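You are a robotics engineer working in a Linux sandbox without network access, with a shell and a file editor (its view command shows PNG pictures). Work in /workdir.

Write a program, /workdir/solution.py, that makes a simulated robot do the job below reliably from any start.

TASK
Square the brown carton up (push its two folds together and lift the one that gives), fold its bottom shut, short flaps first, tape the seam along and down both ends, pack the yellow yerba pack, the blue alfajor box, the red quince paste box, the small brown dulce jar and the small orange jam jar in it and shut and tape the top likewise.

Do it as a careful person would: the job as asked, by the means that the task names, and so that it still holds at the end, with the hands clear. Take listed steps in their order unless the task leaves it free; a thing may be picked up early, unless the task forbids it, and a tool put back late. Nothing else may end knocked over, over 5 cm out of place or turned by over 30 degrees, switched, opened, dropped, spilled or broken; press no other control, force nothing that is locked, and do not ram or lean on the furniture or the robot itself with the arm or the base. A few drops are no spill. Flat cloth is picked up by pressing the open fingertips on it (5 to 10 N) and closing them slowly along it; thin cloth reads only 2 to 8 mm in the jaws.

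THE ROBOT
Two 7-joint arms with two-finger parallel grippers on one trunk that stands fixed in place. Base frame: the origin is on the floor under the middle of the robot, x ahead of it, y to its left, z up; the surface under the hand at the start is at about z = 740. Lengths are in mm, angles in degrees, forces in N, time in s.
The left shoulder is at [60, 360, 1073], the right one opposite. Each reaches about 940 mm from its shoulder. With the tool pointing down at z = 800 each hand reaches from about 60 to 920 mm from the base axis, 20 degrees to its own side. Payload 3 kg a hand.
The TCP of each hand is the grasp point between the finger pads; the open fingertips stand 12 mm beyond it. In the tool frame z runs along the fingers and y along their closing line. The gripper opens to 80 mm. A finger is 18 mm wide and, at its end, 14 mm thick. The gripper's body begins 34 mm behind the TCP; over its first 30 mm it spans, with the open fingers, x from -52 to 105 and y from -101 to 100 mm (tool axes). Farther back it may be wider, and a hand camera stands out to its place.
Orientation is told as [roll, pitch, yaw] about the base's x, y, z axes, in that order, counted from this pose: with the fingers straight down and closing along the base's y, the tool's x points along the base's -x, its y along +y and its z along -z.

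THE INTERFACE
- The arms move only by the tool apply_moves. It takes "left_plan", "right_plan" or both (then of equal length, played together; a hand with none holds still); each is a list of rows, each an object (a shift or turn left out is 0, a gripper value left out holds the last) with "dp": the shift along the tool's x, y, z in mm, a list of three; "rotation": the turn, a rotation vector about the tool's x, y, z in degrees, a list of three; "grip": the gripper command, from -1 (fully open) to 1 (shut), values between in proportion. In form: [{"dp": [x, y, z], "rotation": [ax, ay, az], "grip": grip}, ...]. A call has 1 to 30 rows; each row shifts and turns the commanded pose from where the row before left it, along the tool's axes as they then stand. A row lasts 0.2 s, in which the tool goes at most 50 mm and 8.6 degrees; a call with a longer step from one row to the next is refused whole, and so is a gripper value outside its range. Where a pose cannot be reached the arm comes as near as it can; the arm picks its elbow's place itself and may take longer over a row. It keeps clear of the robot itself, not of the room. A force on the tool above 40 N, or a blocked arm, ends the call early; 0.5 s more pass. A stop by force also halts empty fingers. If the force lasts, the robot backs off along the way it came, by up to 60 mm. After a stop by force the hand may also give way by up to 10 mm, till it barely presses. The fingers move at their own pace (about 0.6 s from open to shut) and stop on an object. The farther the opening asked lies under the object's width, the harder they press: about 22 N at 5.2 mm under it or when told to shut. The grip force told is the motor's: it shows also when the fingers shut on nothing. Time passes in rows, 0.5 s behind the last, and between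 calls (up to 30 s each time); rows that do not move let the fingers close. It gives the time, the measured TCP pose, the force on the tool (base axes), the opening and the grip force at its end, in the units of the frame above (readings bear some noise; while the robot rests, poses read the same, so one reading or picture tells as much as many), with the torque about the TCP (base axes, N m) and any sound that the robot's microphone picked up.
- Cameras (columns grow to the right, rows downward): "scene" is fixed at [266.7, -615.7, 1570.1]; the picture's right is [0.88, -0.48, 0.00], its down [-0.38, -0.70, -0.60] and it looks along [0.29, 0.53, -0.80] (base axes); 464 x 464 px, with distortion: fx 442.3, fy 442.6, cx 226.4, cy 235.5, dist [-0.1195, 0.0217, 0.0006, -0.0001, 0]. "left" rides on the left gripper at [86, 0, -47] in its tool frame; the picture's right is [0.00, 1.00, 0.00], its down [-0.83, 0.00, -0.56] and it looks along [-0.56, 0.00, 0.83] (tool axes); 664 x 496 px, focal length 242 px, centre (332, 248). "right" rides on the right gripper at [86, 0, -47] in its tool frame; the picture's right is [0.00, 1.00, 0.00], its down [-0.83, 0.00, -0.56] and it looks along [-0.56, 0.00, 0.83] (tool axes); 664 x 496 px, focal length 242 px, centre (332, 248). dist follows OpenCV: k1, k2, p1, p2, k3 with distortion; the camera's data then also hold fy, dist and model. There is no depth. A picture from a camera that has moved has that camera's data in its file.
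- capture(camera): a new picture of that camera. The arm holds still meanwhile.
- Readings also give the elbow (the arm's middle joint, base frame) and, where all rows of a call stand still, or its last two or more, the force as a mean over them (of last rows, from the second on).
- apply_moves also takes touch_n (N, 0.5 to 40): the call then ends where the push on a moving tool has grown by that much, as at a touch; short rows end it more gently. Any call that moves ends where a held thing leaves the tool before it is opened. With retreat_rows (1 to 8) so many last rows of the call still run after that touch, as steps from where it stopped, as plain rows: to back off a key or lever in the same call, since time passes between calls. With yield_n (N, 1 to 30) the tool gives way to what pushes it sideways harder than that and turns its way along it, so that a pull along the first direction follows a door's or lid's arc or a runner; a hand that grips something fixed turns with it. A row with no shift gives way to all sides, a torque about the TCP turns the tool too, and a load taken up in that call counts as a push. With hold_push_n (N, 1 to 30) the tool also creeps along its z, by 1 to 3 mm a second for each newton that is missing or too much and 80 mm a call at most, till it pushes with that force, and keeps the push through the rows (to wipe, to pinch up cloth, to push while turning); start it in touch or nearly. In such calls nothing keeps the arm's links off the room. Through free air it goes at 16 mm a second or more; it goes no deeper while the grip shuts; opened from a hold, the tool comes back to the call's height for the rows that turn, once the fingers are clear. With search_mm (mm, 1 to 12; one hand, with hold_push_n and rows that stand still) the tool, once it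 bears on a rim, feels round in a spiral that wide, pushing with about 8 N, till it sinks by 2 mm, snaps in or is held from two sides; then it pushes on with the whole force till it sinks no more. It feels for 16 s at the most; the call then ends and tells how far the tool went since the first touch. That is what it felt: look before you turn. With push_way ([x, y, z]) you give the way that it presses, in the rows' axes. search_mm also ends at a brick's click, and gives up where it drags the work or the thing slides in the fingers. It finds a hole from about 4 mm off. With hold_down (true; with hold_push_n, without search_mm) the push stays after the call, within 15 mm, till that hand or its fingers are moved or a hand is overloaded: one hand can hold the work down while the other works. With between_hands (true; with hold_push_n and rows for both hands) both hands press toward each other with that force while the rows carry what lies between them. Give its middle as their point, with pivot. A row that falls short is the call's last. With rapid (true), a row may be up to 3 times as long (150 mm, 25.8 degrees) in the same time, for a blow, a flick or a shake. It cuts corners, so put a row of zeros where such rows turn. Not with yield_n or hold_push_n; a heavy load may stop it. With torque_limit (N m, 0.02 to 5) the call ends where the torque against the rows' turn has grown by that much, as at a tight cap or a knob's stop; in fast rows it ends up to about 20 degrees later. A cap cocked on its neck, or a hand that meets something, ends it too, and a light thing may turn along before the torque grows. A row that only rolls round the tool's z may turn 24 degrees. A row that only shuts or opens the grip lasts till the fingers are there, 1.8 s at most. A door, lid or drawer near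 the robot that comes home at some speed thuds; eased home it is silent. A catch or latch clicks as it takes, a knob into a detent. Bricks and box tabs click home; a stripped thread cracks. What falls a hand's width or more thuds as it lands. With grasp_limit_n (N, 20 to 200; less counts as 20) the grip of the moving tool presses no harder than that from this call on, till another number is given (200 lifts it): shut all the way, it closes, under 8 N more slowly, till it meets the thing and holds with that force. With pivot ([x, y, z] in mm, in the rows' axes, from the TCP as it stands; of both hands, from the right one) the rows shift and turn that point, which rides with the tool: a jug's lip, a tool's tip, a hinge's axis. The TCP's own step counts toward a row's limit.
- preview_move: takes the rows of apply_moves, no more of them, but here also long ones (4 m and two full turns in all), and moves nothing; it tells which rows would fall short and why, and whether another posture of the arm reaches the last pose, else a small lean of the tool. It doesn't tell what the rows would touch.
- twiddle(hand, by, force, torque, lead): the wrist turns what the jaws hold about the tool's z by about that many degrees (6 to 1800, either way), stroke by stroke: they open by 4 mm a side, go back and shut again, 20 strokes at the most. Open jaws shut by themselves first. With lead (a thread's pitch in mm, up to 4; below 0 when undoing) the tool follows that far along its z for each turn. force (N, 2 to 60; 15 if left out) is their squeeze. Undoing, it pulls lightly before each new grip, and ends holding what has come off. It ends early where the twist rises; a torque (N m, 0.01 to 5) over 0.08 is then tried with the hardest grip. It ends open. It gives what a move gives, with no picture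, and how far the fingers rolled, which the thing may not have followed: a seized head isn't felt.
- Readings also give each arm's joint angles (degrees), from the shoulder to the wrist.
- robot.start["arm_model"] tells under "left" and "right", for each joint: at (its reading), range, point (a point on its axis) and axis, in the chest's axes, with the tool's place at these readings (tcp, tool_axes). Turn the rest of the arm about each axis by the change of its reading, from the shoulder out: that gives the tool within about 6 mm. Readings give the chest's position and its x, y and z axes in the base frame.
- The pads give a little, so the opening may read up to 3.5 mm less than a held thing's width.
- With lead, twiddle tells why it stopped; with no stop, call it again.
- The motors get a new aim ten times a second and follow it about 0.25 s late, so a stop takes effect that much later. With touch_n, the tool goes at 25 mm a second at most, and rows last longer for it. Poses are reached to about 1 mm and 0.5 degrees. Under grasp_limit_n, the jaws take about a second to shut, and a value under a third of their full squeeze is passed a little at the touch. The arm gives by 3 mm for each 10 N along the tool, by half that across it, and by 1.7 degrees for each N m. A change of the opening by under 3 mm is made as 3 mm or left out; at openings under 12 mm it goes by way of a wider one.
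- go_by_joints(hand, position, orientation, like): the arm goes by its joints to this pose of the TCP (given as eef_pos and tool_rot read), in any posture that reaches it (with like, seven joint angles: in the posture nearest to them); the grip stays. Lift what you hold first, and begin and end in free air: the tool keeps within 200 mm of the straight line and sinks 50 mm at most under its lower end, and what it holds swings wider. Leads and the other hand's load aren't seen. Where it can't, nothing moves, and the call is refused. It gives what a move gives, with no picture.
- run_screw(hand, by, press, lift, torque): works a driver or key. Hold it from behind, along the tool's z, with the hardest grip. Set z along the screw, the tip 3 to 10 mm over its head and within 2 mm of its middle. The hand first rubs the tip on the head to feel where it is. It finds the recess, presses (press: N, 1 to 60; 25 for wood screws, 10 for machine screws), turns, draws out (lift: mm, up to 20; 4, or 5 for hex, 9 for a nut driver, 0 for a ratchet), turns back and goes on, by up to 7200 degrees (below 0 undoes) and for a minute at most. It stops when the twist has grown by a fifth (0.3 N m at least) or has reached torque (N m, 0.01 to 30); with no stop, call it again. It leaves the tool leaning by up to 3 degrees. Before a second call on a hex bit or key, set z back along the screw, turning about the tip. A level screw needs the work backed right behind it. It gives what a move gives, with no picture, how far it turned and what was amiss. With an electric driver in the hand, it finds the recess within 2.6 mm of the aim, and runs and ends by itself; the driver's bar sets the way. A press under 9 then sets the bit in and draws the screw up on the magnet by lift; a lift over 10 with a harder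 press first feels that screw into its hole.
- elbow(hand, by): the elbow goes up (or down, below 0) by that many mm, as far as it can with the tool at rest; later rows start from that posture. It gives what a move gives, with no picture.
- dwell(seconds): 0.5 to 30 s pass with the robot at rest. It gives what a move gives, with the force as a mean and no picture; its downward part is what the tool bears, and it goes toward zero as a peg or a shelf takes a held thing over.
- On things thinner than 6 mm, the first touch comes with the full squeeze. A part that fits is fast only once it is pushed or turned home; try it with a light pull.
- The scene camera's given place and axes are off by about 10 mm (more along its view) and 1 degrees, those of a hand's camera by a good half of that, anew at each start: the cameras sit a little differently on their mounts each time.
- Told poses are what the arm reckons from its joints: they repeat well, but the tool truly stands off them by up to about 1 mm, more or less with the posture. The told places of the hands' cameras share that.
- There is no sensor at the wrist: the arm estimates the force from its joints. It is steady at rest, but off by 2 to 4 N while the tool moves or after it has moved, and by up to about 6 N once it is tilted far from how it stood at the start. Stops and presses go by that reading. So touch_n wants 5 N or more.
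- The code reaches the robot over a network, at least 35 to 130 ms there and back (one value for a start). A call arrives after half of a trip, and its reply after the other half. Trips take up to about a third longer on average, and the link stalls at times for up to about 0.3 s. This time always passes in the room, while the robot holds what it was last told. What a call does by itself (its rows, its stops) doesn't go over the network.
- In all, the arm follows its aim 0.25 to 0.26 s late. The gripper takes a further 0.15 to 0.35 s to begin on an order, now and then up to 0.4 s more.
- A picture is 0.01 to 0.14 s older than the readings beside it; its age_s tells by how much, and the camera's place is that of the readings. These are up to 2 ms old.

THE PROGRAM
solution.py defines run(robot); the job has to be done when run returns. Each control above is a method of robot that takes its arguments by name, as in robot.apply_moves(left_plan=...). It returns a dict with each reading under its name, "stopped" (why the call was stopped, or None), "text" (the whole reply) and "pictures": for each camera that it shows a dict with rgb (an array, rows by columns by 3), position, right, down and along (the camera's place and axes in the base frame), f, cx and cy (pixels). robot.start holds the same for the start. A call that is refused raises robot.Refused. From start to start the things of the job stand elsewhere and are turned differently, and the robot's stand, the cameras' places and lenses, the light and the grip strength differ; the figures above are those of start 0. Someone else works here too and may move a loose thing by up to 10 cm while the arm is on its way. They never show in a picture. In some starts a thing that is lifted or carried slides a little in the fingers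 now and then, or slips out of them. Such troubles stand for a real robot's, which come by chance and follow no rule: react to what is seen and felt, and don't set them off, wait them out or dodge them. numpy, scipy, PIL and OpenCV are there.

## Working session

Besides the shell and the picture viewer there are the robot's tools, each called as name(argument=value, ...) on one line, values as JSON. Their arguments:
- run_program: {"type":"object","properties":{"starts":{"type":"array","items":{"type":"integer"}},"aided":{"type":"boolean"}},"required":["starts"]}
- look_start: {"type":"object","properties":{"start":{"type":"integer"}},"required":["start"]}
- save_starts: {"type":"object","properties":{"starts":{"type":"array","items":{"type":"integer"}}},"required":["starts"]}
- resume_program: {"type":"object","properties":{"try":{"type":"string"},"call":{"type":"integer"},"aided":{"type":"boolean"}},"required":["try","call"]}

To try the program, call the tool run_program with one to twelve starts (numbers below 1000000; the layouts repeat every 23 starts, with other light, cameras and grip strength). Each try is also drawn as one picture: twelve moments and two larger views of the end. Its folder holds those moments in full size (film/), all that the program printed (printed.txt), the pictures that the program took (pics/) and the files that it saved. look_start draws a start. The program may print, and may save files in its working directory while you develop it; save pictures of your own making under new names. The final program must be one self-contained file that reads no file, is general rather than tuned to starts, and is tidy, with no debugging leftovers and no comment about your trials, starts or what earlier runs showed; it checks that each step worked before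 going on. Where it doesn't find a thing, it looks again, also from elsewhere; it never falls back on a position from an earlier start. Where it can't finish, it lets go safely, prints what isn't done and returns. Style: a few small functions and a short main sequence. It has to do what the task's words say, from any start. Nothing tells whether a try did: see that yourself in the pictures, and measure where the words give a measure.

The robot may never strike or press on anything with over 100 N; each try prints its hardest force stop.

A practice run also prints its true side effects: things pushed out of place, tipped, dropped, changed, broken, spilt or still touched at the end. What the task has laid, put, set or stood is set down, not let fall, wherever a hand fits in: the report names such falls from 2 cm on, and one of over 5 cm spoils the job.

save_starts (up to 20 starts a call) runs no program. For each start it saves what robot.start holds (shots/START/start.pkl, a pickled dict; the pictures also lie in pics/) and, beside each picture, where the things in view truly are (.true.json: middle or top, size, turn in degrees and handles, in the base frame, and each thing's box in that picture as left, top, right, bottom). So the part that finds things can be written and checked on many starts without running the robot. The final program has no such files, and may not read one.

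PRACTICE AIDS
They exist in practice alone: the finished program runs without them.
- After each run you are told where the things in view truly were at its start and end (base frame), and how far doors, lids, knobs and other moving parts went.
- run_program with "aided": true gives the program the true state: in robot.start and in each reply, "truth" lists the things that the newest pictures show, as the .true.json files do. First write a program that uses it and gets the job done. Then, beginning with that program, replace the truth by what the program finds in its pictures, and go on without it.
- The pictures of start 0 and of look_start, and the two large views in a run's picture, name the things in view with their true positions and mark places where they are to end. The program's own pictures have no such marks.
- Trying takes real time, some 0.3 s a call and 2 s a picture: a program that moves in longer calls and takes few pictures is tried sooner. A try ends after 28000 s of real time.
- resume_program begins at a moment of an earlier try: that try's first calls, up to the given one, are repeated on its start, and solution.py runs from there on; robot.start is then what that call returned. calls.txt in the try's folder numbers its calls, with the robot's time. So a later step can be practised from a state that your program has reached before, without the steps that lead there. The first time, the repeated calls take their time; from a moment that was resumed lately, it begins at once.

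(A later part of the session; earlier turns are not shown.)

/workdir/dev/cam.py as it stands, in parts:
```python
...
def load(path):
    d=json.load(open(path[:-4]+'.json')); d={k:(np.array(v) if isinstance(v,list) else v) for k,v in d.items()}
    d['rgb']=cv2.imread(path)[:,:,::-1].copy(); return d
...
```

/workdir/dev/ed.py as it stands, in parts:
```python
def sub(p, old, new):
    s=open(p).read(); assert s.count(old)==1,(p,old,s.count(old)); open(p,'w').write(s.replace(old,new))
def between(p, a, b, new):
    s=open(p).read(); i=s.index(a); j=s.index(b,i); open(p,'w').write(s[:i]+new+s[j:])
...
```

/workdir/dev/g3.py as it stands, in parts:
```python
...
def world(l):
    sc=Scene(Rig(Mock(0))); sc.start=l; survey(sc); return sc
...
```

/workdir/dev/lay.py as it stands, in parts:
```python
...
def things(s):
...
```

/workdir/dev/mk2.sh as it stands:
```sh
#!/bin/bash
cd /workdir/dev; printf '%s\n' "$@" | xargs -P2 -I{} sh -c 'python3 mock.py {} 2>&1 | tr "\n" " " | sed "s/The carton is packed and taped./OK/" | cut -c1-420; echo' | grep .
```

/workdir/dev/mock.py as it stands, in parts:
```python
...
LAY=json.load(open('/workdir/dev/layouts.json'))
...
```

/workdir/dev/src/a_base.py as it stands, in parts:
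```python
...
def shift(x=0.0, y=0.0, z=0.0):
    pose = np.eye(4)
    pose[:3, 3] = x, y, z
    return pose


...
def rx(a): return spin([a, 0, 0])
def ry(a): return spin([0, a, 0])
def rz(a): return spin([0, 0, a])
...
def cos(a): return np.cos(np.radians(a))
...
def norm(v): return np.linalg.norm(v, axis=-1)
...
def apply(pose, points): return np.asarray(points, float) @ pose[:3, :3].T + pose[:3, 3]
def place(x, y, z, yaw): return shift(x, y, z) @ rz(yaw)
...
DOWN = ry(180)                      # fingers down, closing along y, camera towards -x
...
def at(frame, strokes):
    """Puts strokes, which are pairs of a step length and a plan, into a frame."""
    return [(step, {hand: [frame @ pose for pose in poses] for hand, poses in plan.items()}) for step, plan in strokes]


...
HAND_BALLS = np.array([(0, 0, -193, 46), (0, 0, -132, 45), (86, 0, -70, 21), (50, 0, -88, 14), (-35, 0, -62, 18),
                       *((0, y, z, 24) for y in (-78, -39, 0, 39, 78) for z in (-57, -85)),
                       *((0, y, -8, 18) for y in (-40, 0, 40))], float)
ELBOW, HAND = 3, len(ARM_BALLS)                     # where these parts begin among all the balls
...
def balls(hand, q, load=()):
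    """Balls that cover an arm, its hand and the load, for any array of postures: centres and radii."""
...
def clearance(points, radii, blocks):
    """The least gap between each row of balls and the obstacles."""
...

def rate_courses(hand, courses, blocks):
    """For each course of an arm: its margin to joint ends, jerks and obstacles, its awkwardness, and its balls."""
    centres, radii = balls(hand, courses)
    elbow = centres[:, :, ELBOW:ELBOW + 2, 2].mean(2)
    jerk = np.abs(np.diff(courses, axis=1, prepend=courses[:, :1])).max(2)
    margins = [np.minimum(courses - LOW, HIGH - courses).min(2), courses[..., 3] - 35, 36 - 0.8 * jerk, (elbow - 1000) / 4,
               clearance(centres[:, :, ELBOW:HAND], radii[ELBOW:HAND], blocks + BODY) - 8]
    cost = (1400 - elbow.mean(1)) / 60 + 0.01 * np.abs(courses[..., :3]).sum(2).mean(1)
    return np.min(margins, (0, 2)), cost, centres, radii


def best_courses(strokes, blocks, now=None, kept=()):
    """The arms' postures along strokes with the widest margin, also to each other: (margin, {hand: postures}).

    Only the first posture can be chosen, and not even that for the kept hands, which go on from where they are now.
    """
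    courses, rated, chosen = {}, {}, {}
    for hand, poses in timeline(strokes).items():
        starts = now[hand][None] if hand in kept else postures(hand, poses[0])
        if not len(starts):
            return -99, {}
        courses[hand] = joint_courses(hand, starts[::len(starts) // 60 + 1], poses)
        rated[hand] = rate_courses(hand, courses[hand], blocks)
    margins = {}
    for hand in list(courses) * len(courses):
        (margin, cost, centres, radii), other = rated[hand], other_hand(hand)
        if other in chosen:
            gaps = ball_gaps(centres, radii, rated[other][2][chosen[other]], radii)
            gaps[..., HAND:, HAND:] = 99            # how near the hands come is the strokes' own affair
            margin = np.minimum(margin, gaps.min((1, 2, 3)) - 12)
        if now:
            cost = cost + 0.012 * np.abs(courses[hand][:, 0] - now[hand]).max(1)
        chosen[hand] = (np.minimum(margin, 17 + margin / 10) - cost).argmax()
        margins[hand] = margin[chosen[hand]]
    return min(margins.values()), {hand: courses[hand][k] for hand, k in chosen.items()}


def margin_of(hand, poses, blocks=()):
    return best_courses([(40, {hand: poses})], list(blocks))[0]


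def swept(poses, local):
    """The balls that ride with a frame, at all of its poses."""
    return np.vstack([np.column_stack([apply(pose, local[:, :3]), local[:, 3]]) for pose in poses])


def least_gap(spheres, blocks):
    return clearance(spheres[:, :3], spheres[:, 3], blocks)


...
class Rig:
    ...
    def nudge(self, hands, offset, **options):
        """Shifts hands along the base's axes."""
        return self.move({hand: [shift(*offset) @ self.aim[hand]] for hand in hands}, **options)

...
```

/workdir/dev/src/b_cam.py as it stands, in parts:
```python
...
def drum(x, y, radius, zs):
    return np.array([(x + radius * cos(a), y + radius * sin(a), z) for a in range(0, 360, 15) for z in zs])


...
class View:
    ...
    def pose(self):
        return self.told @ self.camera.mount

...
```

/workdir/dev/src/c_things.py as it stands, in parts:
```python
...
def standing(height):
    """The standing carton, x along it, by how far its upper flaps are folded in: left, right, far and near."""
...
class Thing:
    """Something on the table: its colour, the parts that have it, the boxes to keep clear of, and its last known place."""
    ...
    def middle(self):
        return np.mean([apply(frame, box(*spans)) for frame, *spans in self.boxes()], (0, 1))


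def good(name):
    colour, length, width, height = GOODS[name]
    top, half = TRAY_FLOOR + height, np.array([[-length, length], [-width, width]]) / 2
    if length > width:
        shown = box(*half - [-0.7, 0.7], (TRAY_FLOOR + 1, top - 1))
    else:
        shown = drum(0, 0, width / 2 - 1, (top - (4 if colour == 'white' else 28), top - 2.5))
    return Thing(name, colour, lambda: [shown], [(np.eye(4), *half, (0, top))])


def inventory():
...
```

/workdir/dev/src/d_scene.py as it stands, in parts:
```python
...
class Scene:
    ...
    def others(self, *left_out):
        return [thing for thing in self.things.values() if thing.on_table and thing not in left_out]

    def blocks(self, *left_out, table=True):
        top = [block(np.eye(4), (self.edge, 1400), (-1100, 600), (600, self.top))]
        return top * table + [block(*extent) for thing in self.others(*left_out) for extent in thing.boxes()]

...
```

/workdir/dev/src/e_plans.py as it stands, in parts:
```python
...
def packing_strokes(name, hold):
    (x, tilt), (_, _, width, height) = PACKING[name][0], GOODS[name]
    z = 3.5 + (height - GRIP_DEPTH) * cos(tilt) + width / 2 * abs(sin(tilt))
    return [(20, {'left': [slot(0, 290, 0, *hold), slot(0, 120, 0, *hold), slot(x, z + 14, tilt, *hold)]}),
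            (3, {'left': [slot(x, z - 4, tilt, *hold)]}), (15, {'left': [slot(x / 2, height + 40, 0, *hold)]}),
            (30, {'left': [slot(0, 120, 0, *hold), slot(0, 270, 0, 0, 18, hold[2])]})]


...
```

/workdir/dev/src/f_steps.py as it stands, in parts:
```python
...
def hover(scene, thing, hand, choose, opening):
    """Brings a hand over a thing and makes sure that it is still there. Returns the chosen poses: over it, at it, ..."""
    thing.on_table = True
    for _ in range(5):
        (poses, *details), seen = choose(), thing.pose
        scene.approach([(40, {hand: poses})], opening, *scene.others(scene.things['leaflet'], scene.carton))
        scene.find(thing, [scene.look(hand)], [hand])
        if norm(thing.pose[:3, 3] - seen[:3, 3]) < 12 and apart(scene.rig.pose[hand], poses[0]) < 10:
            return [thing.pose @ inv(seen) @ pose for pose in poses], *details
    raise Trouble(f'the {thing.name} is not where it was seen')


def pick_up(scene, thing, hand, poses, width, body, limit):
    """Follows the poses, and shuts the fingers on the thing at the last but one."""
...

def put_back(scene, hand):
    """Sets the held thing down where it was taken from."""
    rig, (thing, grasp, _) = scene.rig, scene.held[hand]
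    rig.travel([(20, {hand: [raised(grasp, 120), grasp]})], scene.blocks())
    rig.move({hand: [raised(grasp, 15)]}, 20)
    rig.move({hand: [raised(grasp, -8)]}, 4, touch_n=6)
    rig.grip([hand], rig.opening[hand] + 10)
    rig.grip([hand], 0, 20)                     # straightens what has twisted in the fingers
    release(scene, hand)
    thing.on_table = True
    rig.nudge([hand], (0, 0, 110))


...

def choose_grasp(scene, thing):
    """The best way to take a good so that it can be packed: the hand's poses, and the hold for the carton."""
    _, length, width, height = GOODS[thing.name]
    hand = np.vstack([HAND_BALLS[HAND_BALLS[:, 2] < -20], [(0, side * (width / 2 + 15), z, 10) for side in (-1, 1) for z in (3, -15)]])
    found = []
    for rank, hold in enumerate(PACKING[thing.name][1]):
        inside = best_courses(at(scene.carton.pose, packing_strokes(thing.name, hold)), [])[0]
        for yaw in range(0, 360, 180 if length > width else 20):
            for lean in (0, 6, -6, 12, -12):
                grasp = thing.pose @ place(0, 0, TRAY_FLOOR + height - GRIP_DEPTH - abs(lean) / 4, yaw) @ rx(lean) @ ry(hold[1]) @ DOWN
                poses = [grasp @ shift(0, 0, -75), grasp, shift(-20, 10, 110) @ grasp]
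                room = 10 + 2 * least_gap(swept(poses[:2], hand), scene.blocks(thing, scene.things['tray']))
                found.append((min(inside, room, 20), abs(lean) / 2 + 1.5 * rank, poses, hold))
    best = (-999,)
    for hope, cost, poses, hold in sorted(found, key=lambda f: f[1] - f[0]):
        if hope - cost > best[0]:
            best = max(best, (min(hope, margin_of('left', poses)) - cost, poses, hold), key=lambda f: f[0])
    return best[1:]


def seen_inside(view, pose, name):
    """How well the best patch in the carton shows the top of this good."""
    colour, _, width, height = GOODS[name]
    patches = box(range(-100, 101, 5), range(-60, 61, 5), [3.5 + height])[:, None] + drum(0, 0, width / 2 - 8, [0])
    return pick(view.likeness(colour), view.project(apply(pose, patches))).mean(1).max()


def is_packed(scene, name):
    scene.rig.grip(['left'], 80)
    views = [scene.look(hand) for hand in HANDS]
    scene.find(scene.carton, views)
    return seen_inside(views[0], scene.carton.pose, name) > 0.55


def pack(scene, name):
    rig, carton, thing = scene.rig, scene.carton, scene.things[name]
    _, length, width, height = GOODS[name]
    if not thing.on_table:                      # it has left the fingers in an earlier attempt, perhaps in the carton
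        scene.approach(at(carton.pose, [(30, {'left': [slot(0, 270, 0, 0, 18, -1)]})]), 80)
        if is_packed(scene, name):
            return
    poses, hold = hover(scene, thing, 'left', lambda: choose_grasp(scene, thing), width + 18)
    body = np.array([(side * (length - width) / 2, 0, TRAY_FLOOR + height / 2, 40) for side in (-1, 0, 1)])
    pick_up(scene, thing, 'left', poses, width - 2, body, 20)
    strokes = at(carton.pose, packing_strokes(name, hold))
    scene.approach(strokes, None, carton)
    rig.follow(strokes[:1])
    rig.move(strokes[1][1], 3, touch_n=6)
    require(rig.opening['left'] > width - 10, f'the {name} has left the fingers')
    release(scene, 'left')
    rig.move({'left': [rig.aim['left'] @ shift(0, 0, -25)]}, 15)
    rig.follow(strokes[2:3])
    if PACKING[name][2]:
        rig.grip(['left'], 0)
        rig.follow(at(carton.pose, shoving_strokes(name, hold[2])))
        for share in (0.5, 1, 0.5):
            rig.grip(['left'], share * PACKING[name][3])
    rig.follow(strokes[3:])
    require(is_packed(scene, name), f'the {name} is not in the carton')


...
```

```bash
cd /workdir/dev; cat src/x_dev.py; cat mock.py; cat g3.py; cat ed.py; cat lg.sh
```

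```text
import json, pickle, base64, time, traceback
np.set_printoptions(suppress=True, precision=1, linewidth=200)
TRUE = {'carton': 'brown carton', 'leaflet': 'carton leaflet', 'tape gun': 'red tape gun', 'tray': 'green parts tray', 'yerba pack': 'yellow yerba pack', 'alfajor box': 'blue alfajor box',
        'quince box': 'red quince paste box', 'dulce jar': 'small brown dulce jar', 'jam jar': 'small orange jam jar'}
LOG = open('log.txt', 'w')
def log(*a): print(*a, file=LOG, flush=True)
class Spy:
    def __init__(self, robot, n):
        self.r, self.start, self.Refused, self.n, self.T, self.seen, self.pics = robot, robot.start, robot.Refused, n, {}, {}, {}
        self.note(robot.start); self.fmax = 0
    def note(self, rep):
        self.last = rep; self.grip = rep.get('right_grip_force', getattr(self, 'grip', 0))
        for t in rep.get('truth', []): self.T[t['name']] = t; self.seen[t['name']] = self.n
    def __getattr__(self, name):
        def call(**k):
            self.n += 1; rep = getattr(self.r, name)(**k); self.note(rep)
            if name == 'capture': self.pics[self.n] = dict(self.T)
            else:
                f = [np.round(rep[h + '_wrist_force']).astype(int).tolist() for h in HANDS]; self.fmax = max(self.fmax, *norm(np.array(f)))
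                heard = [l for l in rep['text'].splitlines() if l.startswith('heard')]
                log(' ', self.n, name[:5], *[str(np.round(rep[h + '_joint angles']).astype(int).tolist()).replace(' ', '') for h in HANDS if h + '_plan' in k and name == 'apply_moves'], ''.join(h[0] for h in HANDS if h + '_plan' in k) or k.get('hand', ''), *[str(x).replace(' ', '') for x in f], rep['left_opening'], rep['right_opening'], (rep['stopped'] or '')[:150], *heard)
            return rep
        return call
def flaps(T):
    return ' '.join(n.split()[3][0].upper() + n.split()[2][0] + f"{t['now']:.0f}" for n, t in sorted(T.items(), key=lambda i: i[0].split()[::-1]) if n.startswith('brown carton') and n.endswith('flap') and 'now' in t) + \
        ''.join(f" w{t['now']:.0f}" for n, t in T.items() if n == 'brown carton left wall' and 'now' in t)
_spot, _find = Scene.spot, Scene.find
def spot(self, thing, views, anywhere):
    RECORDS.append(dict(dump(self, 0), name=thing.name, anywhere=anywhere, truth=dict(self.rig.robot.T), seen=dict(self.rig.robot.seen), views=[v.tag for v in views]))
    r = _spot(self, thing, views, anywhere); self.qs.append(round(float(r[2]), 2)); return r
RECORDS, _look = [], Scene.look
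def look(self, hand):
    v = _look(self, hand); v.tag = (len(self.rig.robot.pics), hand, cv2.imencode('.png', v.robot)[1].tobytes()); return v
Scene.look = look
def find(self, thing, views=None, hands=HANDS):
    self.qs = []; spy = self.rig.robot
    try: return _find(self, thing, views, hands)
    finally:
        t = spy.T.get(TRUE[thing.name]); err = ''
        if t and thing.pose is not None:
            d = apply(inv(thing.pose), t['centre'])[:2]; a = wrap(t['yaw'] - heading(thing.pose), 180)
            if thing.name == 'carton':
                if thing.model is tube_parts: a = wrap(a + 90, 180)
                else:
                    w = [apply(inv(thing.pose), spy.T[n]['centre'])[:2] for n in ('brown carton', 'brown carton back wall', 'brown carton left wall', 'brown carton right wall') if spy.n - spy.seen.get(n, -9) < 2]
                    d = np.mean([p - np.sign(p) * ([0, 81.75] if abs(p[1]) > abs(p[0]) else [121.75, 0]) for p in w], 0) if w else d
            err = f"err {d} {0 if 'jar' in thing.name else a:.1f}" + (f" age{spy.n - spy.seen[t['name']]}" if spy.n - spy.seen[t['name']] > 1 else '')
        log('F', spy.n, thing.name, None if thing.pose is None else np.round([*thing.pose[:2, 3], heading(thing.pose)]), np.round(thing.shape) if len(thing.shape) else '', self.qs, err, flaps(spy.T) if thing.name == 'carton' else '')
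Scene.spot, Scene.find = spot, find
_cs = Scene.choose_site
def cs(self, *a):
    s = _cs(self, *a); log('SITE', np.round([*s[:2, 3], heading(s)])); return s
Scene.choose_site = cs
_move = Rig.move
def _loud_move(self, plan, *a, **k):
    try: return _move(self, plan, *a, **k)
    except Trouble: log('TROUBLE', [l[:260] for l in self.reply['text'].splitlines() if 'short' in l or 'stop' in l][:2], self.q['left'].round(), self.q['right'].round(), [np.round(self.gaps(h, self.q[h][None], [])).ravel().tolist() for h in HANDS]); raise
Rig.move = _loud_move
def dump(scene, k):
    return dict(k=k, n=scene.rig.robot.n, edge=scene.edge, cams={h: (c.mount, c.gain) for h, c in scene.cameras.items()}, things={n: (t.pose if t.on_table or n == 'carton' else None, t.shape) for n, t in scene.things.items()},
                last={n: t.pose for n, t in scene.things.items()}, height=None if scene.carton.model is tube_parts else scene.carton.model(0, 0, 0, 0)[0][:, 2].max(), aim=scene.rig.aim)
def restore(scene, S):
    scene.edge, scene.top = S['edge'], TABLE; scene.rig.aim = S['aim']
    for h, c in scene.cameras.items(): c.mount, c.gain = S['cams'][h]
    for n, t in scene.things.items(): t.pose, t.shape = S['things'][n]; t.on_table = t.pose is not None
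    if S['height']: scene.carton.model = standing(int(S['height']))
def logged(f):
    def g(*a):
        r = f(*a); log('V', f.__name__, np.round(np.array(r, float), 2).tolist()); return r
    return g
tape_shares, seen_inside = logged(tape_shares), logged(seen_inside)
def in_hand(rig):
    if not IN_HAND: return
    spy = rig.robot; spy.capture(camera='right'); t = spy.T['red tape gun']; G = inv(rig.pose['right'] @ inv(GUN_GRASP))
    log('G', spy.n, apply(G, t['centre']) - [0, 0, 29], apply(G, t['handles'][0]) - [-93, -17, 29], 'grip', spy.grip)
_follow = Rig.follow
def follow(self, strokes):
    heard = _follow(self, strokes)
    if len(self.load['right']) and any('right' in plan for _, plan in strokes): in_hand(self)
    return heard
Rig.follow = follow
_reach = Scene.reach
def reach(self, *a):
    self.qs = []; _reach(self, *a); log('R', self.qs)
Scene.reach = reach
RESUME, LAST, IN_HAND = None, 99, True
def run(robot):
    S = RESUME and pickle.loads(base64.b64decode(RESUME))
    spy = Spy(robot, S['n'] if S else 0); scene = Scene(Rig(spy)); t0 = time.time()
    if S: restore(scene, S)
    def loud(step):
        def f(*a):
            try: step(*a)
            except Trouble as e: log('RETRY', spy.n, e); raise
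        return f
    try:
        for k, (name, step, *details) in enumerate(STEPS):
            if S and k < S['k']: continue
            if k > LAST: break
            pickle.dump(dump(scene, k), open(f'state{k}.pkl', 'wb')); log('STEP', k, name, spy.n); spy.fmax = 0
            require(succeeds(scene, name, loud(step), *details), 'gave up')
            log('DONE', k, f'fmax {spy.fmax:.0f}')
        print('all done', spy.n, round(time.time() - t0))
    except Exception as e:
        log('FAILED', '' if isinstance(e, Trouble) else traceback.format_exc()[-900:]); print('failed at', name, spy.n, repr(e)[:200])
        for c in ('left', 'right', 'scene'): spy.capture(camera=c)
    open('npics.txt', 'w').write(str(len(spy.pics)))
    pickle.dump(RECORDS, open('records.pkl', 'wb'))
_ts = taping_strokes
def taping_strokes(height, press=0, longer=0):
    if longer or press: log('L', press, round(longer, 1))
    return _ts(height, press, longer)
import sys,json,time,numpy as np
SRC='/workdir/dev/src/'
for f in ('a_base','b_cam','c_things','d_scene','e_plans','f_steps'): exec(compile(open(SRC+f+'.py').read(),f,'exec'))
np.set_printoptions(suppress=True,precision=1,linewidth=200)
import pickle,warnings; warnings.simplefilter('ignore')
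LAY=json.load(open('/workdir/dev/layouts.json'))
class Mock:
    class Refused(Exception): pass
    def __init__(s,start):
        S=pickle.load(open(f'/workdir/shots/{start}/start.pkl','rb')); s.q={h:np.array(S[h+'_joint angles']) for h in HANDS}
        s.p={h:sided(h,joint_frames(s.q[h][None])[0,-1]) for h in HANDS}; s.o={h:80. for h in HANDS}; s.start=s.rep(); s.n=0; s.low=99
    def rep(s,stop=None):
        r={'stopped':stop,'text':'heard rip'}
        for h in HANDS:
            e=Rotation.from_matrix((s.p[h]@DOWN)[:3,:3]).as_euler('xyz',degrees=True)
            r.update({h+'_eef_pos':s.p[h][:3,3],h+'_tool_rot':e,h+'_joint angles':s.q[h],h+'_wrist_force':[0,0,0],h+'_opening':s.o[h]})
        return r
    def apply_moves(s,left_plan=None,right_plan=None,**k):
        s.n+=1
        P={h:r for h,r in (('left',left_plan),('right',right_plan)) if r}
        for i in range(len(next(iter(P.values())))):
            for h,rows in P.items():
                r=rows[i]
                if 'grip' in r: s.o[h]=40*(1-r['grip']); continue
                p=s.p[h]@shift(*r['dp'])@spin(r['rotation']); q=joint_courses(h,s.q[h][None],[p])[0,0]
                s.note('lim',np.minimum(q-LOW,HIGH-q).min()); s.note('jerk',35-np.abs(q-s.q[h]).max())
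                s.p[h],s.q[h]=p,q
            g=ball_gaps(*balls('left',s.q['left']),*balls('right',s.q['right'])); s.note('hh',g[HAND:,HAND:].min()); g[HAND:,HAND:]=99; s.note('arm',g.min()-12)
        return s.rep()
    def note(s,k,v):
        if hasattr(s,'G'): k=s.step+':'+k; s.G[k]=min(s.G.get(k,99),round(v))
    def dwell(s,seconds): return s.rep()
    def go_by_joints(s,hand,position,orientation,like):
        s.n+=1; s.q[hand]=np.array(like); s.p[hand]=sided(hand,joint_frames(s.q[hand][None])[0,-1]); return s.rep()
def survey(self):
    L=LAY[str(self.start)]; self.edge=L['edge']
    if self.rig: self.rig.robot.rig=self.rig
    for n,t in self.things.items(): t.pose=place(*L[n][:2],TABLE,L[n][2]); t.on_table=True; self.top=TABLE
def find(self,thing,views=None,hands=HANDS):
    if not views: self.watch(thing,hands)
Scene.look=lambda s,h:None; Scene.find=find; require=lambda c,t:(None if c or 'reach' not in t else print(' OUT',end='')); tape_shares=lambda *a:[0,0,0]; seen_inside=lambda *a:1; Scene.spot=lambda s,t,v,a:(t.pose,t.shape,1)
STEPS[0]=('look',survey)
_cs=Scene.choose_site
def cs(self,places,costs,tasks,spheres,slide=None):
    t=time.time(); s=_cs(self,places,costs,list(tasks),spheres,slide); plans=[joined(k) for k in tasks]; B=self.blocks(self.carton,table=False)
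    g=min([least_gap(swept([s],spheres),B)]+[least_gap(swept([s@p for p in P],HAND_BALLS),B) for pl in plans for P in pl.values()])
    m=[round(best_courses(at(s,k),self.blocks(self.carton))[0]) for k in tasks]
    print(f'  ({s[0,3]:.0f} {s[1,3]:.0f} {heading(s):.0f}) g{g:.0f} m{m[:4]+[min(m[4:])] if len(m)>4 else m} {time.time()-t:.0f}s'.replace(', ',','),end='',flush=True)
    return s
Scene.choose_site=cs
_succ=succeeds
def succeeds(scene,name,*a):
    scene.rig.robot.step=str([s[0] for s in STEPS].index(name)); return _succ(scene,name,*a)
if __name__=='__main__':
  for st in map(int,sys.argv[1:]):
    Scene.start=st; r=Mock(st); r.G={}; t=time.time(); print(st,LAY[str(st)]['edge'],end=''); run(r); print({k:g for k,g in r.G.items() if g<8},f'{time.time()-t:.0f}s')
from mock import *
def why(strokes,blocks):
    m,C=best_courses(strokes,blocks); out=[]
    for h,c in C.items():
        lim=np.minimum(c-LOW,HIGH-c); k=np.unravel_index(lim.argmin(),lim.shape); ce,r=balls(h,c)
        out.append(f"{h[0]} q{k[1]+1}:{lim.min():.0f}@{k[0]}/{len(c)} j{36-.8*np.abs(np.diff(c,axis=0)).max():.0f} s{c[:,3].min()-35:.0f} o{clearance(ce[:,ELBOW:HAND],r[ELBOW:HAND],blocks+BODY).min()-8:.0f}")
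    if len(C)==2:
        g=ball_gaps(*balls('left',C['left']),*balls('right',C['right'])); g[:,HAND:,HAND:]=99; k=np.unravel_index(g.argmin(),g.shape); out.append(f'arm{g.min()-12:.0f}@{tuple(map(int,k))}')
    return f'{m:.0f} '+' '.join(out)
def world(l):
    sc=Scene(Rig(Mock(0))); sc.start=l; survey(sc); return sc
if __name__=='__main__':
  for l,site in ((17,(408,-172,49)),(17,(420,-200,30)),(0,(500,-170,30)),(3,(542,-236,27)),(14,(545,-240,20)),(1,(600,-180,20))):
    sc=world(l); Bk=sc.blocks(sc.carton); S=place(*site[:2],TABLE,site[2]); print(l,site)
    print('  tape',why(at(S,taping_strokes(181)),Bk))
    for name,T,size in (('long',np.eye(4),(247,167,184)),('ends',rz(-90),(167,247,184))):
        for d in (1,-1): print('  ',name,d,why(at(S@T,turning_strokes(np.eye(4),np.eye(4),size,25,-180*d,180*d)),Bk))
def sub(p, old, new):
    s=open(p).read(); assert s.count(old)==1,(p,old,s.count(old)); open(p,'w').write(s.replace(old,new))
def between(p, a, b, new):
    s=open(p).read(); i=s.index(a); j=s.index(b,i); open(p,'w').write(s[:i]+new+s[j:])
A,B,C,D,E,F,X=('/workdir/dev/src/'+n+'.py' for n in ('a_base','b_cam','c_things','d_scene','e_plans','f_steps','x_dev'))
#!/bin/bash
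# lg.sh run step [tail [head]]
awk "/^STEP $2 /,/^(DONE $2 |FAILED)/" /workdir/runs/$1/log.txt | tail -${3:-100} | head -${4:-100} | sed 's/ apply//; s/^ *//' | cut -c1-140 | paste -d'|' - - 
```

```bash
cd /workdir/dev; export OMP_NUM_THREADS=1; timeout 570 ./mk2.sh 2 4 5 6 7 8 10 11 12 13 15 16 18 19 20
```

```text
2 348  (528 -216 -4) g30 m[26,31] 2s  (528 -216 -4) g30 m[26,31] 2s  (544 -255 71) g37 m[19,21] 1s  (557 -184 30) g47 m[18,30,27] 5s  (531 -189 18) g32 m[21] 3s  (582 -198 27) g52 m[18,29,19,32,25] 6sOK {} 24s 
4 496  (589 -263 7) g34 m[27,32] 2s  (589 -263 7) g34 m[27,32] 2s  (607 -165 100) g32 m[28,27] 1s  (598 -166 21) g57 m[8,30,31] 46s  (642 -195 17) g33 m[25] 3s  (601 -176 21) g59 m[12,30,15,32,19] 44sOK {} 103s 
5 448  (569 -125 4) g34 m[25,31] 2s  (569 -125 4) g34 m[25,31] 2s  (584 -158 85) g39 m[27,27] 2s  (572 -199 27) g110 m[17,30,31] 46s  (596 -124 19) g29 m[20] 3s  (573 -165 30) g92 m[18,30,19,32,28] 36sOK {} 96s 
7 446  (576 -252 -1) g34 m[27,24] 2s  (576 -252 -1) g34 m[27,24] 2s  (616 -251 75) g26 m[13,28] 3s  (571 -199 27) g37 m[17,30,30] 11s  (585 -242 20) g29 m[19] 3s  (570 -218 27) g51 m[18,29,19,32,22] 11sOK {} 38s 
6 398  (503 -161 -20) g29 m[15,15] 3s  (503 -161 -20) g29 m[15,15] 2s  (548 -155 73) g31 m[24,18] 2s  (541 -133 36) g65 m[18,29,20] 21s  (500 -177 1) g28 m[29] 4s  (541 -133 36) g65 m[18,29,19,32,26] 21sOK {} 58s 
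10 346  (464 -219 -0) g33 m[20,31] 2s  (464 -219 -0) g33 m[20,31] 2s  (607 -247 80) g35 m[18,28] 2s  (548 -224 30) g43 m[20,30,29] 5s  (492 -222 12) g30 m[23] 5s  (573 -213 26) g30 m[18,29,19,32,22] 5sOK {} 25s 
8 348  (446 -138 -0) g38 m[19,29] 2s  (446 -138 -0) g38 m[19,29] 2s  (572 -180 94) g33 m[29,28] 2s  (546 -146 34) g48 m[19,29,20] 9s  (477 -210 2) g30 m[26] 4s  (546 -146 34) g48 m[18,30,19,32,27] 13sOK {} 37s 
11 448  (577 -252 -1) g40 m[27,31] 2s  (577 -252 -1) g40 m[27,31] 2s  (554 -238 99) g29 m[28,23] 2s  (572 -199 27) g31 m[17,30,31] 13s  (593 -199 17) g30 m[29] 3s  (574 -208 30) g36 m[19,29,20,32,25] 13sOK {} 40s 
12 348  (515 -99 -3) g35 m[24,30] 2s  (515 -99 -3) g35 m[24,30] 2s  (513 -165 90) g30 m[29,25] 2s  (546 -146 34) g71 m[19,29,20] 10s  (556 -129 19) g32 m[20] 3s  (546 -146 34) g71 m[18,30,19,32,27] 13sOK {} 37s 
15 348  (613 -221 -22) g26 m[28,29] 2s  (613 -221 -22) g26 m[28,29] 2s  (563 -208 79) g31 m[24,23] 2s  (546 -146 34) g31 m[19,29,20] 7s  (586 -259 19) g25 m[18] 3s  (546 -146 34) g31 m[18,30,19,32,27] 9sOK {} 30s 
16 448  (521 -284 2) g27 m[26,31] 2s  (521 -284 2) g27 m[26,31] 2s  (594 -258 72) g14 m[13,23] 2s  (557 -237 27) g16 m[10,30,31] 16s  (551 -254 19) g19 m[15] 3s  (556 -240 26) g20 m[14,29,16,32,18] 10sOK {} 40s 
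13 446  (644 -177 11) g34 m[26,32] 2s  (582 -181 82) g33 m[25,26] 2s  (571 -199 27) g156 m[17,30,30] 38s  (591 -196 16) g49 m[25] 3s  (572 -165 30) g108 m[17,30,19,32,28] 34sOK {} 84s 
19 400  (526 -192 -2) g39 m[25,31] 2s  (526 -192 -2) g39 m[25,31] 2s  (555 -217 73) g31 m[21,21] 2s  (549 -178 34) g34 m[21,29,24] 11s  (544 -161 20) g37 m[19] 3s  (577 -188 28) g56 m[18,29,19,32,25] 12sOK {} 36s 
20 398  (525 -127 -1) g34 m[24,30] 2s  (525 -127 -1) g34 m[24,30] 2s  (550 -183 99) g34 m[29,28] 2s  (541 -133 36) g83 m[18,29,20] 20s  (549 -118 18) g33 m[20] 4s  (541 -133 36) g44 m[18,29,19,32,26] 19sOK {} 53s 
18 396  (538 -265 9) g31 m[26,27] 2s  (538 -265 9) g31 m[26,27] 2s  (500 -254 99) g35 m[23,22] 2s  (558 -229 27) g28 m[15,30,31] 7s  (541 -231 16) g31 m[20] 4s  (558 -229 27) g28 m[18,29,16,32,22] 6sTrying to pack the quince box: the left arm finds no free way.  OUTTraceback (most recent call last):   File "/workdir/dev/mock.py", line 56, in <module>     Scene.start=st; r=Mock(st); r.G={}; t=time.time(); print(st,LAY
```

```bash
cd /workdir/dev; export OMP_NUM_THREADS=1; python3 - <<'E'
import json
L=json.load(open('layouts.json'))
for k,v in L.items():
    print(k,v['edge'],{n:[round(x) for x in p] for n,p in v.items() if n in('tray','quince box','yerba pack','jam jar','leaflet','tape gun')})
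E
timeout 200 python3 mock.py 18 2>&1 | tail -20
```

```text
0 298 {'leaflet': [717, -251, -3], 'yerba pack': [627, 173, 76], 'quince box': [758, 140, 76], 'jam jar': [712, 205, 76], 'tape gun': [507, -537, -13], 'tray': [640, 170, 76]}
1 496 {'leaflet': [981, -260, -6], 'yerba pack': [738, 192, 65], 'quince box': [860, 136, 65], 'jam jar': [828, 208, 65], 'tape gun': [686, -588, 11], 'tray': [749, 187, 65]}
2 348 {'leaflet': [805, -305, 0], 'yerba pack': [721, 64, -112], 'quince box': [596, 115, -112], 'jam jar': [632, 44, -112], 'tape gun': [579, -635, 0], 'tray': [709, 69, -112]}
3 400 {'leaflet': [857, -309, 0], 'yerba pack': [567, 80, 158], 'quince box': [618, 205, 158], 'jam jar': [547, 169, 158], 'tape gun': [630, -635, 0], 'tray': [572, 92, 158]}
4 496 {'leaflet': [958, -334, -4], 'yerba pack': [812, 95, 155], 'quince box': [869, 218, 155], 'jam jar': [796, 185, 155], 'tape gun': [732, -639, 23], 'tray': [821, 115, 155]}
5 448 {'leaflet': [884, -287, 6], 'yerba pack': [677, 216, -106], 'quince box': [547, 252, -106], 'jam jar': [591, 186, -106], 'tape gun': [667, -528, -2], 'tray': [664, 219, -106]}
6 398 {'leaflet': [870, -47, 4], 'yerba pack': [654, 174, 95], 'quince box': [789, 186, 95], 'jam jar': [724, 232, 95], 'tape gun': [591, -530, 14], 'tray': [667, 175, 95]}
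7 446 {'leaflet': [931, -233, -7], 'yerba pack': [667, 82, -128], 'quince box': [561, 166, -128], 'jam jar': [576, 88, -128], 'tape gun': [670, -659, 22], 'tray': [656, 90, -128]}
8 348 {'leaflet': [791, -272, 2], 'yerba pack': [616, 177, 124], 'quince box': [728, 252, 124], 'jam jar': [650, 262, 124], 'tape gun': [578, -529, 7], 'tray': [627, 184, 124]}
9 202 {'leaflet': [628, -243, 6], 'yerba pack': [558, 169, 101], 'quince box': [690, 196, 101], 'jam jar': [621, 235, 101], 'tape gun': [423, -575, 16], 'tray': [571, 172, 101]}
10 346 {'leaflet': [823, -330, -10], 'yerba pack': [655, 80, 169], 'quince box': [680, 213, 169], 'jam jar': [618, 164, 169], 'tape gun': [574, -655, 9], 'tray': [657, 93, 169]}
11 448 {'leaflet': [937, -287, 10], 'yerba pack': [755, 106, -8], 'quince box': [737, -28, -8], 'jam jar': [796, 25, -8], 'tape gun': [652, -667, -9], 'tray': [753, 93, -8]}
16 448 {'leaflet': [880, -309, 15], 'tape gun': [674, -648, 8], 'yerba pack': [663, 42, 0], 'quince box': [663, 177, 0], 'jam jar': [610, 117, -89], 'tray': [663, 55, 0]}
15 348 {'leaflet': [772, -336, -11], 'tape gun': [537, -605, -17], 'yerba pack': [551, 123, -98], 'quince box': [684, 107, -97], 'jam jar': [631, 166, -80], 'tray': [564, 123, -97]}
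14 350 {'leaflet': [780, -202, 0], 'tape gun': [550, -625, 20], 'yerba pack': [554, 85, -77], 'quince box': [422, 55, 103], 'jam jar': [492, 18, 15], 'tray': [540, 84, -77]}
13 446 {'leaflet': [910, -275, -9], 'tape gun': [637, -629, -1], 'yerba pack': [752, 157, 59], 'quince box': [636, 226, 60], 'jam jar': [661, 151, -62], 'tray': [742, 165, -120]}
17 200 {'leaflet': [628, -241, 1], 'tape gun': [399, -552, -16], 'yerba pack': [486, 148, -71], 'quince box': [613, 192, -71], 'jam jar': [539, 221, 0], 'tray': [498, 152, -71]}
12 348 {'leaflet': [806, -207, 0], 'tape gun': [580, -534, 0], 'yerba pack': [734, 173, -10], 'quince box': [758, 305, -10], 'jam jar': [696, 255, -88], 'tray': [738, 187, -10]}
20 398 {'leaflet': [820, -256, 6], 'tape gun': [604, -538, 13], 'yerba pack': [668, 171, 56], 'quince box': [780, 96, 56], 'jam jar': [759, 172, 10], 'tray': [679, 164, -124]}
19 400 {'leaflet': [858, -258, 0], 'tape gun': [630, -584, 0], 'yerba pack': [670, 170, 14], 'quince box': [701, 39, 14], 'jam jar': [738, 109, -19], 'tray': [674, 157, 13]}
18 396 {'leaflet': [835, -344, -18], 'tape gun': [573, -717, 0], 'yerba pack': [732, 24, -90], 'quince box': [866, 24, -91], 'jam jar': [806, 76, -69], 'tray': [746, 25, 90]}
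18 396  (538 -265 9) g31 m[26,27] 2s  (538 -265 9) g31 m[26,27] 2s  (500 -254 99) g35 m[23,22] 2s  (558 -229 27) g28 m[15,30,31] 7s  (541 -231 16) g31 m[20] 4s  (558 -229 27) g28 m[18,29,16,32,22] 7sTrying to pack the quince box: the left arm finds no free way.
 OUTTraceback (most recent call last):
  File "/workdir/dev/mock.py", line 56, in <module>
    Scene.start=st; r=Mock(st); r.G={}; t=time.time(); print(st,LAY[str(st)]['edge'],end=''); run(r); print({k:g for k,g in r.G.items() if g<8},f'{time.time()-t:.0f}s')
                                                                                              ~~~^^^
  File "f_steps", line 360, in run
  File "/workdir/dev/mock.py", line 53, in succeeds
    scene.rig.robot.step=str([s[0] for s in STEPS].index(name)); return _succ(scene,name,*a)
                                                                        ~~~~~^^^^^^^^^^^^^^^
  File "f_steps", line 351, in succeeds
  File "f_steps", line 337, in let_go
  File "f_steps", line 155, in put_back
  File "a_base", line 384, in travel
KeyError: 'right'
```

```bash
cd /workdir/dev; export OMP_NUM_THREADS=1; cat addlay.py; cat > g5.py <<'E'
from g3 import *
for l in (18,1,4):
    sc=world(l); th=sc.things['quince box']; print(l,{n:np.round(t.pose[:2,3]).tolist() for n,t in sc.things.items() if n in GOODS})
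    for n in ('yerba pack','alfajor box'): sc.things[n].on_table=False
    width,height=32,45
    hand = np.vstack([HAND_BALLS[HAND_BALLS[:, 2] < -20], [(0, side * (width / 2 + 15), z, 10) for side in (-1, 1) for z in (3, -15)]])
    for yaw in (0,180):
      for pitch in (-25,-12,0,12,25,40):
        row=[]
        for lean in (-18,-12,-6,0,6,12,18):
            grasp = th.pose @ place(0, 0, TRAY_FLOOR + height - GRIP_DEPTH - abs(lean) / 4, yaw) @ rx(lean) @ ry(pitch) @ DOWN
            poses = [grasp @ shift(0, 0, -75), grasp, shift(-20, 10, 110) @ grasp]
            row.append(f"{margin_of('left',poses):4.0f}/{least_gap(swept(poses[:2], hand), sc.blocks(th, sc.things['tray'])):3.0f}")
        print(yaw,f'{pitch:3}',*row)
E
python3 g5.py
```

```text
import json,pickle,glob,sys,numpy as np
L=json.load(open('layouts.json'))
for f in glob.glob('/workdir/runs/*/state1.pkl'):
    st=int(f.split('start')[1].split('/')[0])%23
    if str(st) in L: continue
    S=pickle.load(open(f,'rb')); L[str(st)]={'edge':int(S['edge']),**{n:[float(p[0,3]),float(p[1,3]),float(np.degrees(np.arctan2(p[1,0],p[0,0])))] for n,(p,s) in S['things'].items()}}
json.dump(L,open('layouts.json','w'))
for k in sorted(L,key=lambda k:L[k]['edge']): print(k,L[k]['edge'],*[np.round(L[k][n]).astype(int).tolist() for n in ('leaflet','tray','tape gun')])
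18 {'yerba pack': [732.0, 24.0], 'alfajor box': [640.0, 24.0], 'quince box': [866.0, 24.0], 'dulce jar': [807.0, -29.0], 'jam jar': [806.0, 76.0]}
0 -25  -99/  8  -99/  6  -99/  4  -99/ -0  -99/-10  -36/-15  -42/-19
0 -12  -99/ 18  -99/ 15  -99/ 11  -99/  4  -99/ -4    1/ -8    6/ -9
0   0  -99/ 18  -99/ 22  -99/ 15  -99/ 10  -99/  3  -99/ -1  -23/ -0
0  12  -99/ 16  -99/ 15  -99/ 12  -99/  6  -99/ -2  -99/ -7  -99/ -6
0  25  -99/  7  -99/  5  -99/  3  -99/ -0  -99/ -9  -99/-14  -99/-18
0  40  -99/ -3  -99/ -4  -99/ -6  -99/ -8  -99/-18  -99/-20  -99/-27
180 -25  -99/-18  -99/-14  -99/ -9  -99/ -0  -99/  3  -99/  5  -99/  7
180 -12  -99/ -6  -99/ -7  -99/ -2  -99/  6  -99/ 12  -99/ 15  -99/ 16
180   0  -23/ -0  -99/ -1  -99/  3  -99/ 10  -99/ 15  -99/ 22  -99/ 18
180  12    5/ -9    1/ -8  -99/ -4  -99/  4  -99/ 11  -99/ 15  -99/ 18
180  25  -42/-19  -36/-15  -99/-10  -99/ -0  -99/  4  -99/  6  -99/  8
180  40  -44/-27  -36/-22  -99/-18  -99/ -8  -99/ -6  -99/ -4  -99/ -2
1 {'yerba pack': [738.0, 192.0], 'alfajor box': [654.0, 231.0], 'quince box': [860.0, 136.0], 'dulce jar': [784.0, 114.0], 'jam jar': [828.0, 208.0]}
0 -25   21/-19   13/-19    1/-10  -99/ -0  -99/  2  -99/  5  -99/  8
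0 -12   24/ -8   14/ -7    2/ -1  -99/  7  -99/  9  -99/ 12  -99/ 14
0   0   22/  3   10/  4  -10/  8  -99/ 15  -99/ 16  -99/ 16  -99/ 16
0  12   16/ -8   -1/ -8  -99/ -1  -99/  7  -99/  9  -99/ 12  -99/ 14
0  25    1/-19  -99/-20  -99/-10  -99/ -0  -99/  2  -99/  4  -99/  7
0  40  -99/-27  -99/-24  -99/-18  -99/ -8  -99/ -6  -99/ -4  -99/ -1
180 -25  -99/  7  -99/  4  -99/  2  -99/ -0  -99/-10  -99/-20    1/-19
180 -12  -99/ 14  -99/ 12  -99/  9  -99/  7  -99/ -1   -1/ -8   16/ -8
180   0  -99/ 16  -99/ 16  -99/ 16  -99/ 15  -10/  8   10/  4   22/  3
180  12  -99/ 14  -99/ 12  -99/  9  -99/  7    2/ -1   14/ -7   23/ -8
180  25  -99/  8  -99/  5  -99/  2  -99/ -0    1/-10   13/-19   21/-19
180  40  -99/ -0  -99/ -4  -99/ -6  -99/ -8   -8/-18    5/-24   17/-27
4 {'yerba pack': [812.0, 95.0], 'alfajor box': [773.0, 12.0], 'quince box': [869.0, 218.0], 'dulce jar': [891.0, 141.0], 'jam jar': [796.0, 185.0]}
0 -25  -99/-19  -99/-19  -99/-10  -99/ -0  -99/  2  -99/  5  -99/  8
0 -12  -99/ -8  -99/ -7  -99/ -1  -99/  8  -99/ 10  -99/ 12  -99/ 15
0   0  -10/  3  -99/  4  -99/  9  -99/ 15  -99/ 17  -99/ 17  -99/ 17
0  12   23/ -8   22/ -7   20/ -1   17/  7   13/ 10    7/ 12   -4/ 15
0  25   29/-19   29/-20   29/-10   29/ -0   25/  2   20/  5   17/  8
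0  40   27/-27   28/-25   28/-18   27/ -8   25/ -6   22/ -3   18/  0
180 -25   26/  8   29/  5   29/  2   29/ -0   29/-10   29/-20   29/-19
180 -12   -4/ 15    7/ 12   13/ 10   18/  7   20/ -1   22/ -7   23/ -8
180   0  -99/ 17  -99/ 17  -99/ 17  -99/ 15  -99/  9  -99/  4  -10/  3
180  12  -99/ 15  -99/ 12  -99/ 10  -99/  8  -99/ -1  -99/ -7  -99/ -8
180  25  -99/  8  -99/  5  -99/  2  -99/ -0  -99/-10  -99/-19  -99/-19
180  40  -99/ -0  -99/ -3  -99/ -6  -99/ -8  -99/-18  -99/-25  -99/-27
```

```bash
cd /workdir/dev; export OMP_NUM_THREADS=1; python3 - <<'E'
from ed import *
sub(A,'''def rate_courses(hand, courses, blocks):
    """For each course of an arm: its margin to joint ends, jerks and obstacles, its awkwardness, and its balls."""
    centres, radii = balls(hand, courses)
''','''def rate_courses(hand, courses, poses, blocks):
    """For each course of an arm: its margin to joint ends, jerks and obstacles, its awkwardness, and its balls."""
    centres, radii = balls(hand, courses)
    short = norm(centres[:, :, HAND] - [apply(pose, HAND_BALLS[0, :3]) for pose in poses])
''')
sub(A,'''(elbow - 1000) / 4,
               clearance(''','''(elbow - 1000) / 4,
               40 - 15 * short, clearance(''')
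sub(A,'rate_courses(hand, courses[hand], blocks)','rate_courses(hand, courses[hand], poses, blocks)')
sub(C,'''    if length > width:
        shown = box(*half - [-0.7, 0.7], (TRAY_FLOOR + 1, top - 1))
    else:
        shown = drum(0, 0, width / 2 - 1, (top - (4 if colour == 'white' else 28), top - 2.5))
    return Thing(name, colour, lambda: [shown], [(np.eye(4), *half, (0, top))])
''','''    if length > width:
        shown, boxes = box(*half - [-0.7, 0.7], (TRAY_FLOOR + 1, top - 1)), [(np.eye(4), *half, (0, top))]
    else:
        shown = drum(0, 0, width / 2 - 1, (top - (4 if colour == 'white' else 28), top - 2.5))
        boxes = [(rz(yaw), half[0], 0.42 * half[1], (0, top)) for yaw in range(0, 180, 45)]
    return Thing(name, colour, lambda: [shown], boxes)
''')
between(F,'def choose_grasp','def seen_inside','''def choose_grasp(scene, thing):
    """The best way to take a good so that it can be packed: the hand's poses, the hold for the carton, and the margin."""
    _, length, width, height = GOODS[thing.name]
    fingers = [(0, side * (width / 2 + 15), z, 10) for side in (-1, 1) for z in (3, -15)]
    hand, found = np.vstack([HAND_BALLS[HAND_BALLS[:, 2] < -20], fingers]), []
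    for rank, hold in enumerate(PACKING[thing.name][1]):
        inside = best_courses(at(scene.carton.pose, packing_strokes(thing.name, hold)), [])[0]
        for yaw in range(0, 360, 180 if length > width else 20):
            for lean in range(-24, 25, 6):
                z = TRAY_FLOOR + height - GRIP_DEPTH - abs(lean) / 4
                grasp = thing.pose @ place(0, 0, z, yaw) @ rx(lean) @ ry(hold[1]) @ DOWN
                poses = [grasp @ shift(0, 0, -75), grasp, shift(-20, 10, 110) @ grasp]
                room = 10 + 2 * least_gap(swept(poses[:2], hand), scene.blocks(thing, scene.things['tray']))
                found.append((min(inside, room, 20), abs(lean) / 2 + 1.5 * rank, poses, hold))
    best, chosen = -999, None
    for hope, cost, poses, hold in sorted(found, key=lambda f: f[1] - f[0]):
        margin = min(hope, margin_of('left', poses)) if hope - cost > best else -999
        if margin - cost > best:
            best, chosen = margin - cost, (poses, hold, margin)
    return chosen


def take(scene, thing):
    """Picks a good up with the left hand. Returns the hold for the carton."""
    _, length, width, height = GOODS[thing.name]
    poses, hold, _ = hover(scene, thing, 'left', lambda: choose_grasp(scene, thing), width + 18)
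    body = np.array([(side * (length - width) / 2, 0, TRAY_FLOOR + height / 2, 40) for side in (-1, 0, 1)])
    pick_up(scene, thing, 'left', poses, width - 2, body, 20)
    return hold


def clear_the_way(scene, thing):
    """While the hand has no room at a good, the jars next to it go to the other end of the tray."""
    def merit(spot):
        gap = least_gap(np.array([[*spot, 30]]), scene.blocks(tray, table=False))
        return 10 * min(gap, 25) + norm(spot - thing.middle())

    tray = scene.things['tray']
    jars = [jar for jar in scene.others(thing) if 'jar' in jar.name and norm(jar.middle() - thing.middle()) < 110]
    for jar in sorted(jars, key=lambda jar: -jar.middle()[1]):
        if choose_grasp(scene, thing)[2] < 6:
            take(scene, jar)
            spot = max(apply(tray.pose, box(range(-50, 51, 10), range(-100, 101, 10), [40])), key=merit)
            put_back(scene, 'left', shift(*(spot - jar.middle())[:2]))


''')
sub(F,'''    poses, hold = hover(scene, thing, 'left', lambda: choose_grasp(scene, thing), width + 18)
    body = np.array([(side * (length - width) / 2, 0, TRAY_FLOOR + height / 2, 40) for side in (-1, 0, 1)])
    pick_up(scene, thing, 'left', poses, width - 2, body, 20)
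    strokes = at(carton.pose, packing''','''    clear_the_way(scene, thing)
    hold = take(scene, thing)
    strokes = at(carton.pose, packing''')
sub(F,'''    _, length, width, height = GOODS[name]
    if not thing.on_table: ''','''    if not thing.on_table: ''')
sub(F,"rig.opening['left'] > width - 10","rig.opening['left'] > GOODS[name][2] - 10")
sub(F,'''def put_back(scene, hand):
    """Sets the held thing down where it was taken from."""
    rig, (thing, grasp, _) = scene.rig, scene.held[hand]
''','''def put_back(scene, hand, aside=np.eye(4)):
    """Sets the held thing down where it was taken from, or aside from there."""
    rig, (thing, grasp, _) = scene.rig, scene.held[hand]
    grasp = aside @ grasp
''')
sub(F,'''    thing.on_table = True
    rig.nudge([hand], (0, 0, 110))''','''    thing.pose, thing.on_table = aside @ thing.pose, True
    rig.nudge([hand], (0, 0, 110))''')
E
cat > g6.py <<'E'
from g3 import *
for l in map(int,LAY):
    sc=world(l); sc.carton.pose=place(560,-190,TABLE,28); sc.carton.model=standing(UPRIGHT); sc.carton.shape=(0,0,0,0); out=[]
    for n in GOODS:
        th=sc.things[n]; poses,hold,m=choose_grasp(sc,th); g=poses[1]; lean=np.degrees(np.arcsin(g[2,1])/np.cos(0))
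        out.append(f'{m:.0f}/l{lean:.0f}/p{hold[1]}')
        if m<6 and 'quince' in n:
            for j in ('jam jar','dulce jar'):
                sc.things[j].on_table=False; poses,hold,m=choose_grasp(sc,th); out.append(f'[{j[:3]} {m:.0f}/l{np.degrees(np.arcsin(poses[1][2,1])):.0f}/p{hold[1]}]')
            for j in ('jam jar','dulce jar'): sc.things[j].on_table=True
        th.on_table=False
    print(l,*out)
E
time python3 g6.py
```

```text
0 20/l0/p12 20/l0/p12 20/l0/p12 20/l0/p25 20/l0/p-5
1 20/l0/p12 20/l0/p12 5/l12/p12 [jam 20/l-24/p12] [dul 20/l18/p12] 20/l0/p25 20/l0/p-5
2 20/l0/p12 20/l-12/p12 20/l0/p12 20/l0/p25 20/l0/p-5
3 20/l0/p12 20/l0/p12 20/l0/p12 20/l0/p25 20/l0/p-5
4 20/l0/p12 20/l0/p12 17/l0/p12 17/l0/p25 20/l0/p-5
5 20/l0/p12 20/l0/p12 20/l0/p12 20/l0/p25 20/l0/p-5
6 20/l0/p12 20/l0/p12 20/l0/p12 20/l0/p25 20/l0/p-5
7 20/l0/p12 20/l0/p12 20/l0/p12 20/l0/p25 20/l0/p-5
8 20/l0/p12 20/l0/p12 20/l0/p12 20/l0/p25 20/l0/p-5
9 20/l0/p12 20/l0/p12 20/l0/p12 20/l0/p25 20/l0/p-5
10 20/l0/p12 -6/l-24/p25 20/l0/p12 20/l0/p25 20/l0/p-5
11 20/l0/p12 20/l0/p12 20/l0/p12 20/l0/p25 20/l-6/p-5
16 20/l0/p12 16/l-24/p25 20/l0/p12 20/l0/p25 20/l0/p-5
15 20/l0/p12 20/l0/p12 20/l0/p12 20/l0/p25 20/l0/p-5
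14 20/l0/p12 20/l0/p12 20/l0/p12 20/l0/p25 20/l0/p-5
13 20/l0/p12 18/l6/p12 20/l0/p12 20/l0/p25 20/l0/p-5
17 20/l0/p12 20/l0/p12 20/l0/p12 20/l0/p25 20/l0/p-5
12 20/l0/p12 20/l0/p12 20/l0/p12 20/l0/p25 20/l0/p-5
20 20/l0/p12 20/l0/p12 20/l0/p12 20/l0/p25 20/l0/p-5
19 20/l0/p12 20/l0/p12 20/l0/p12 20/l0/p25 20/l0/p-5
18 20/l0/p12 18/l0/p12 -37/l-24/p25 [jam 2/l-24/p25] [dul 2/l-24/p25] 20/l0/p25 20/l0/p-5
real	0m16.337s
user	0m16.109s
sys	0m0.059s
```

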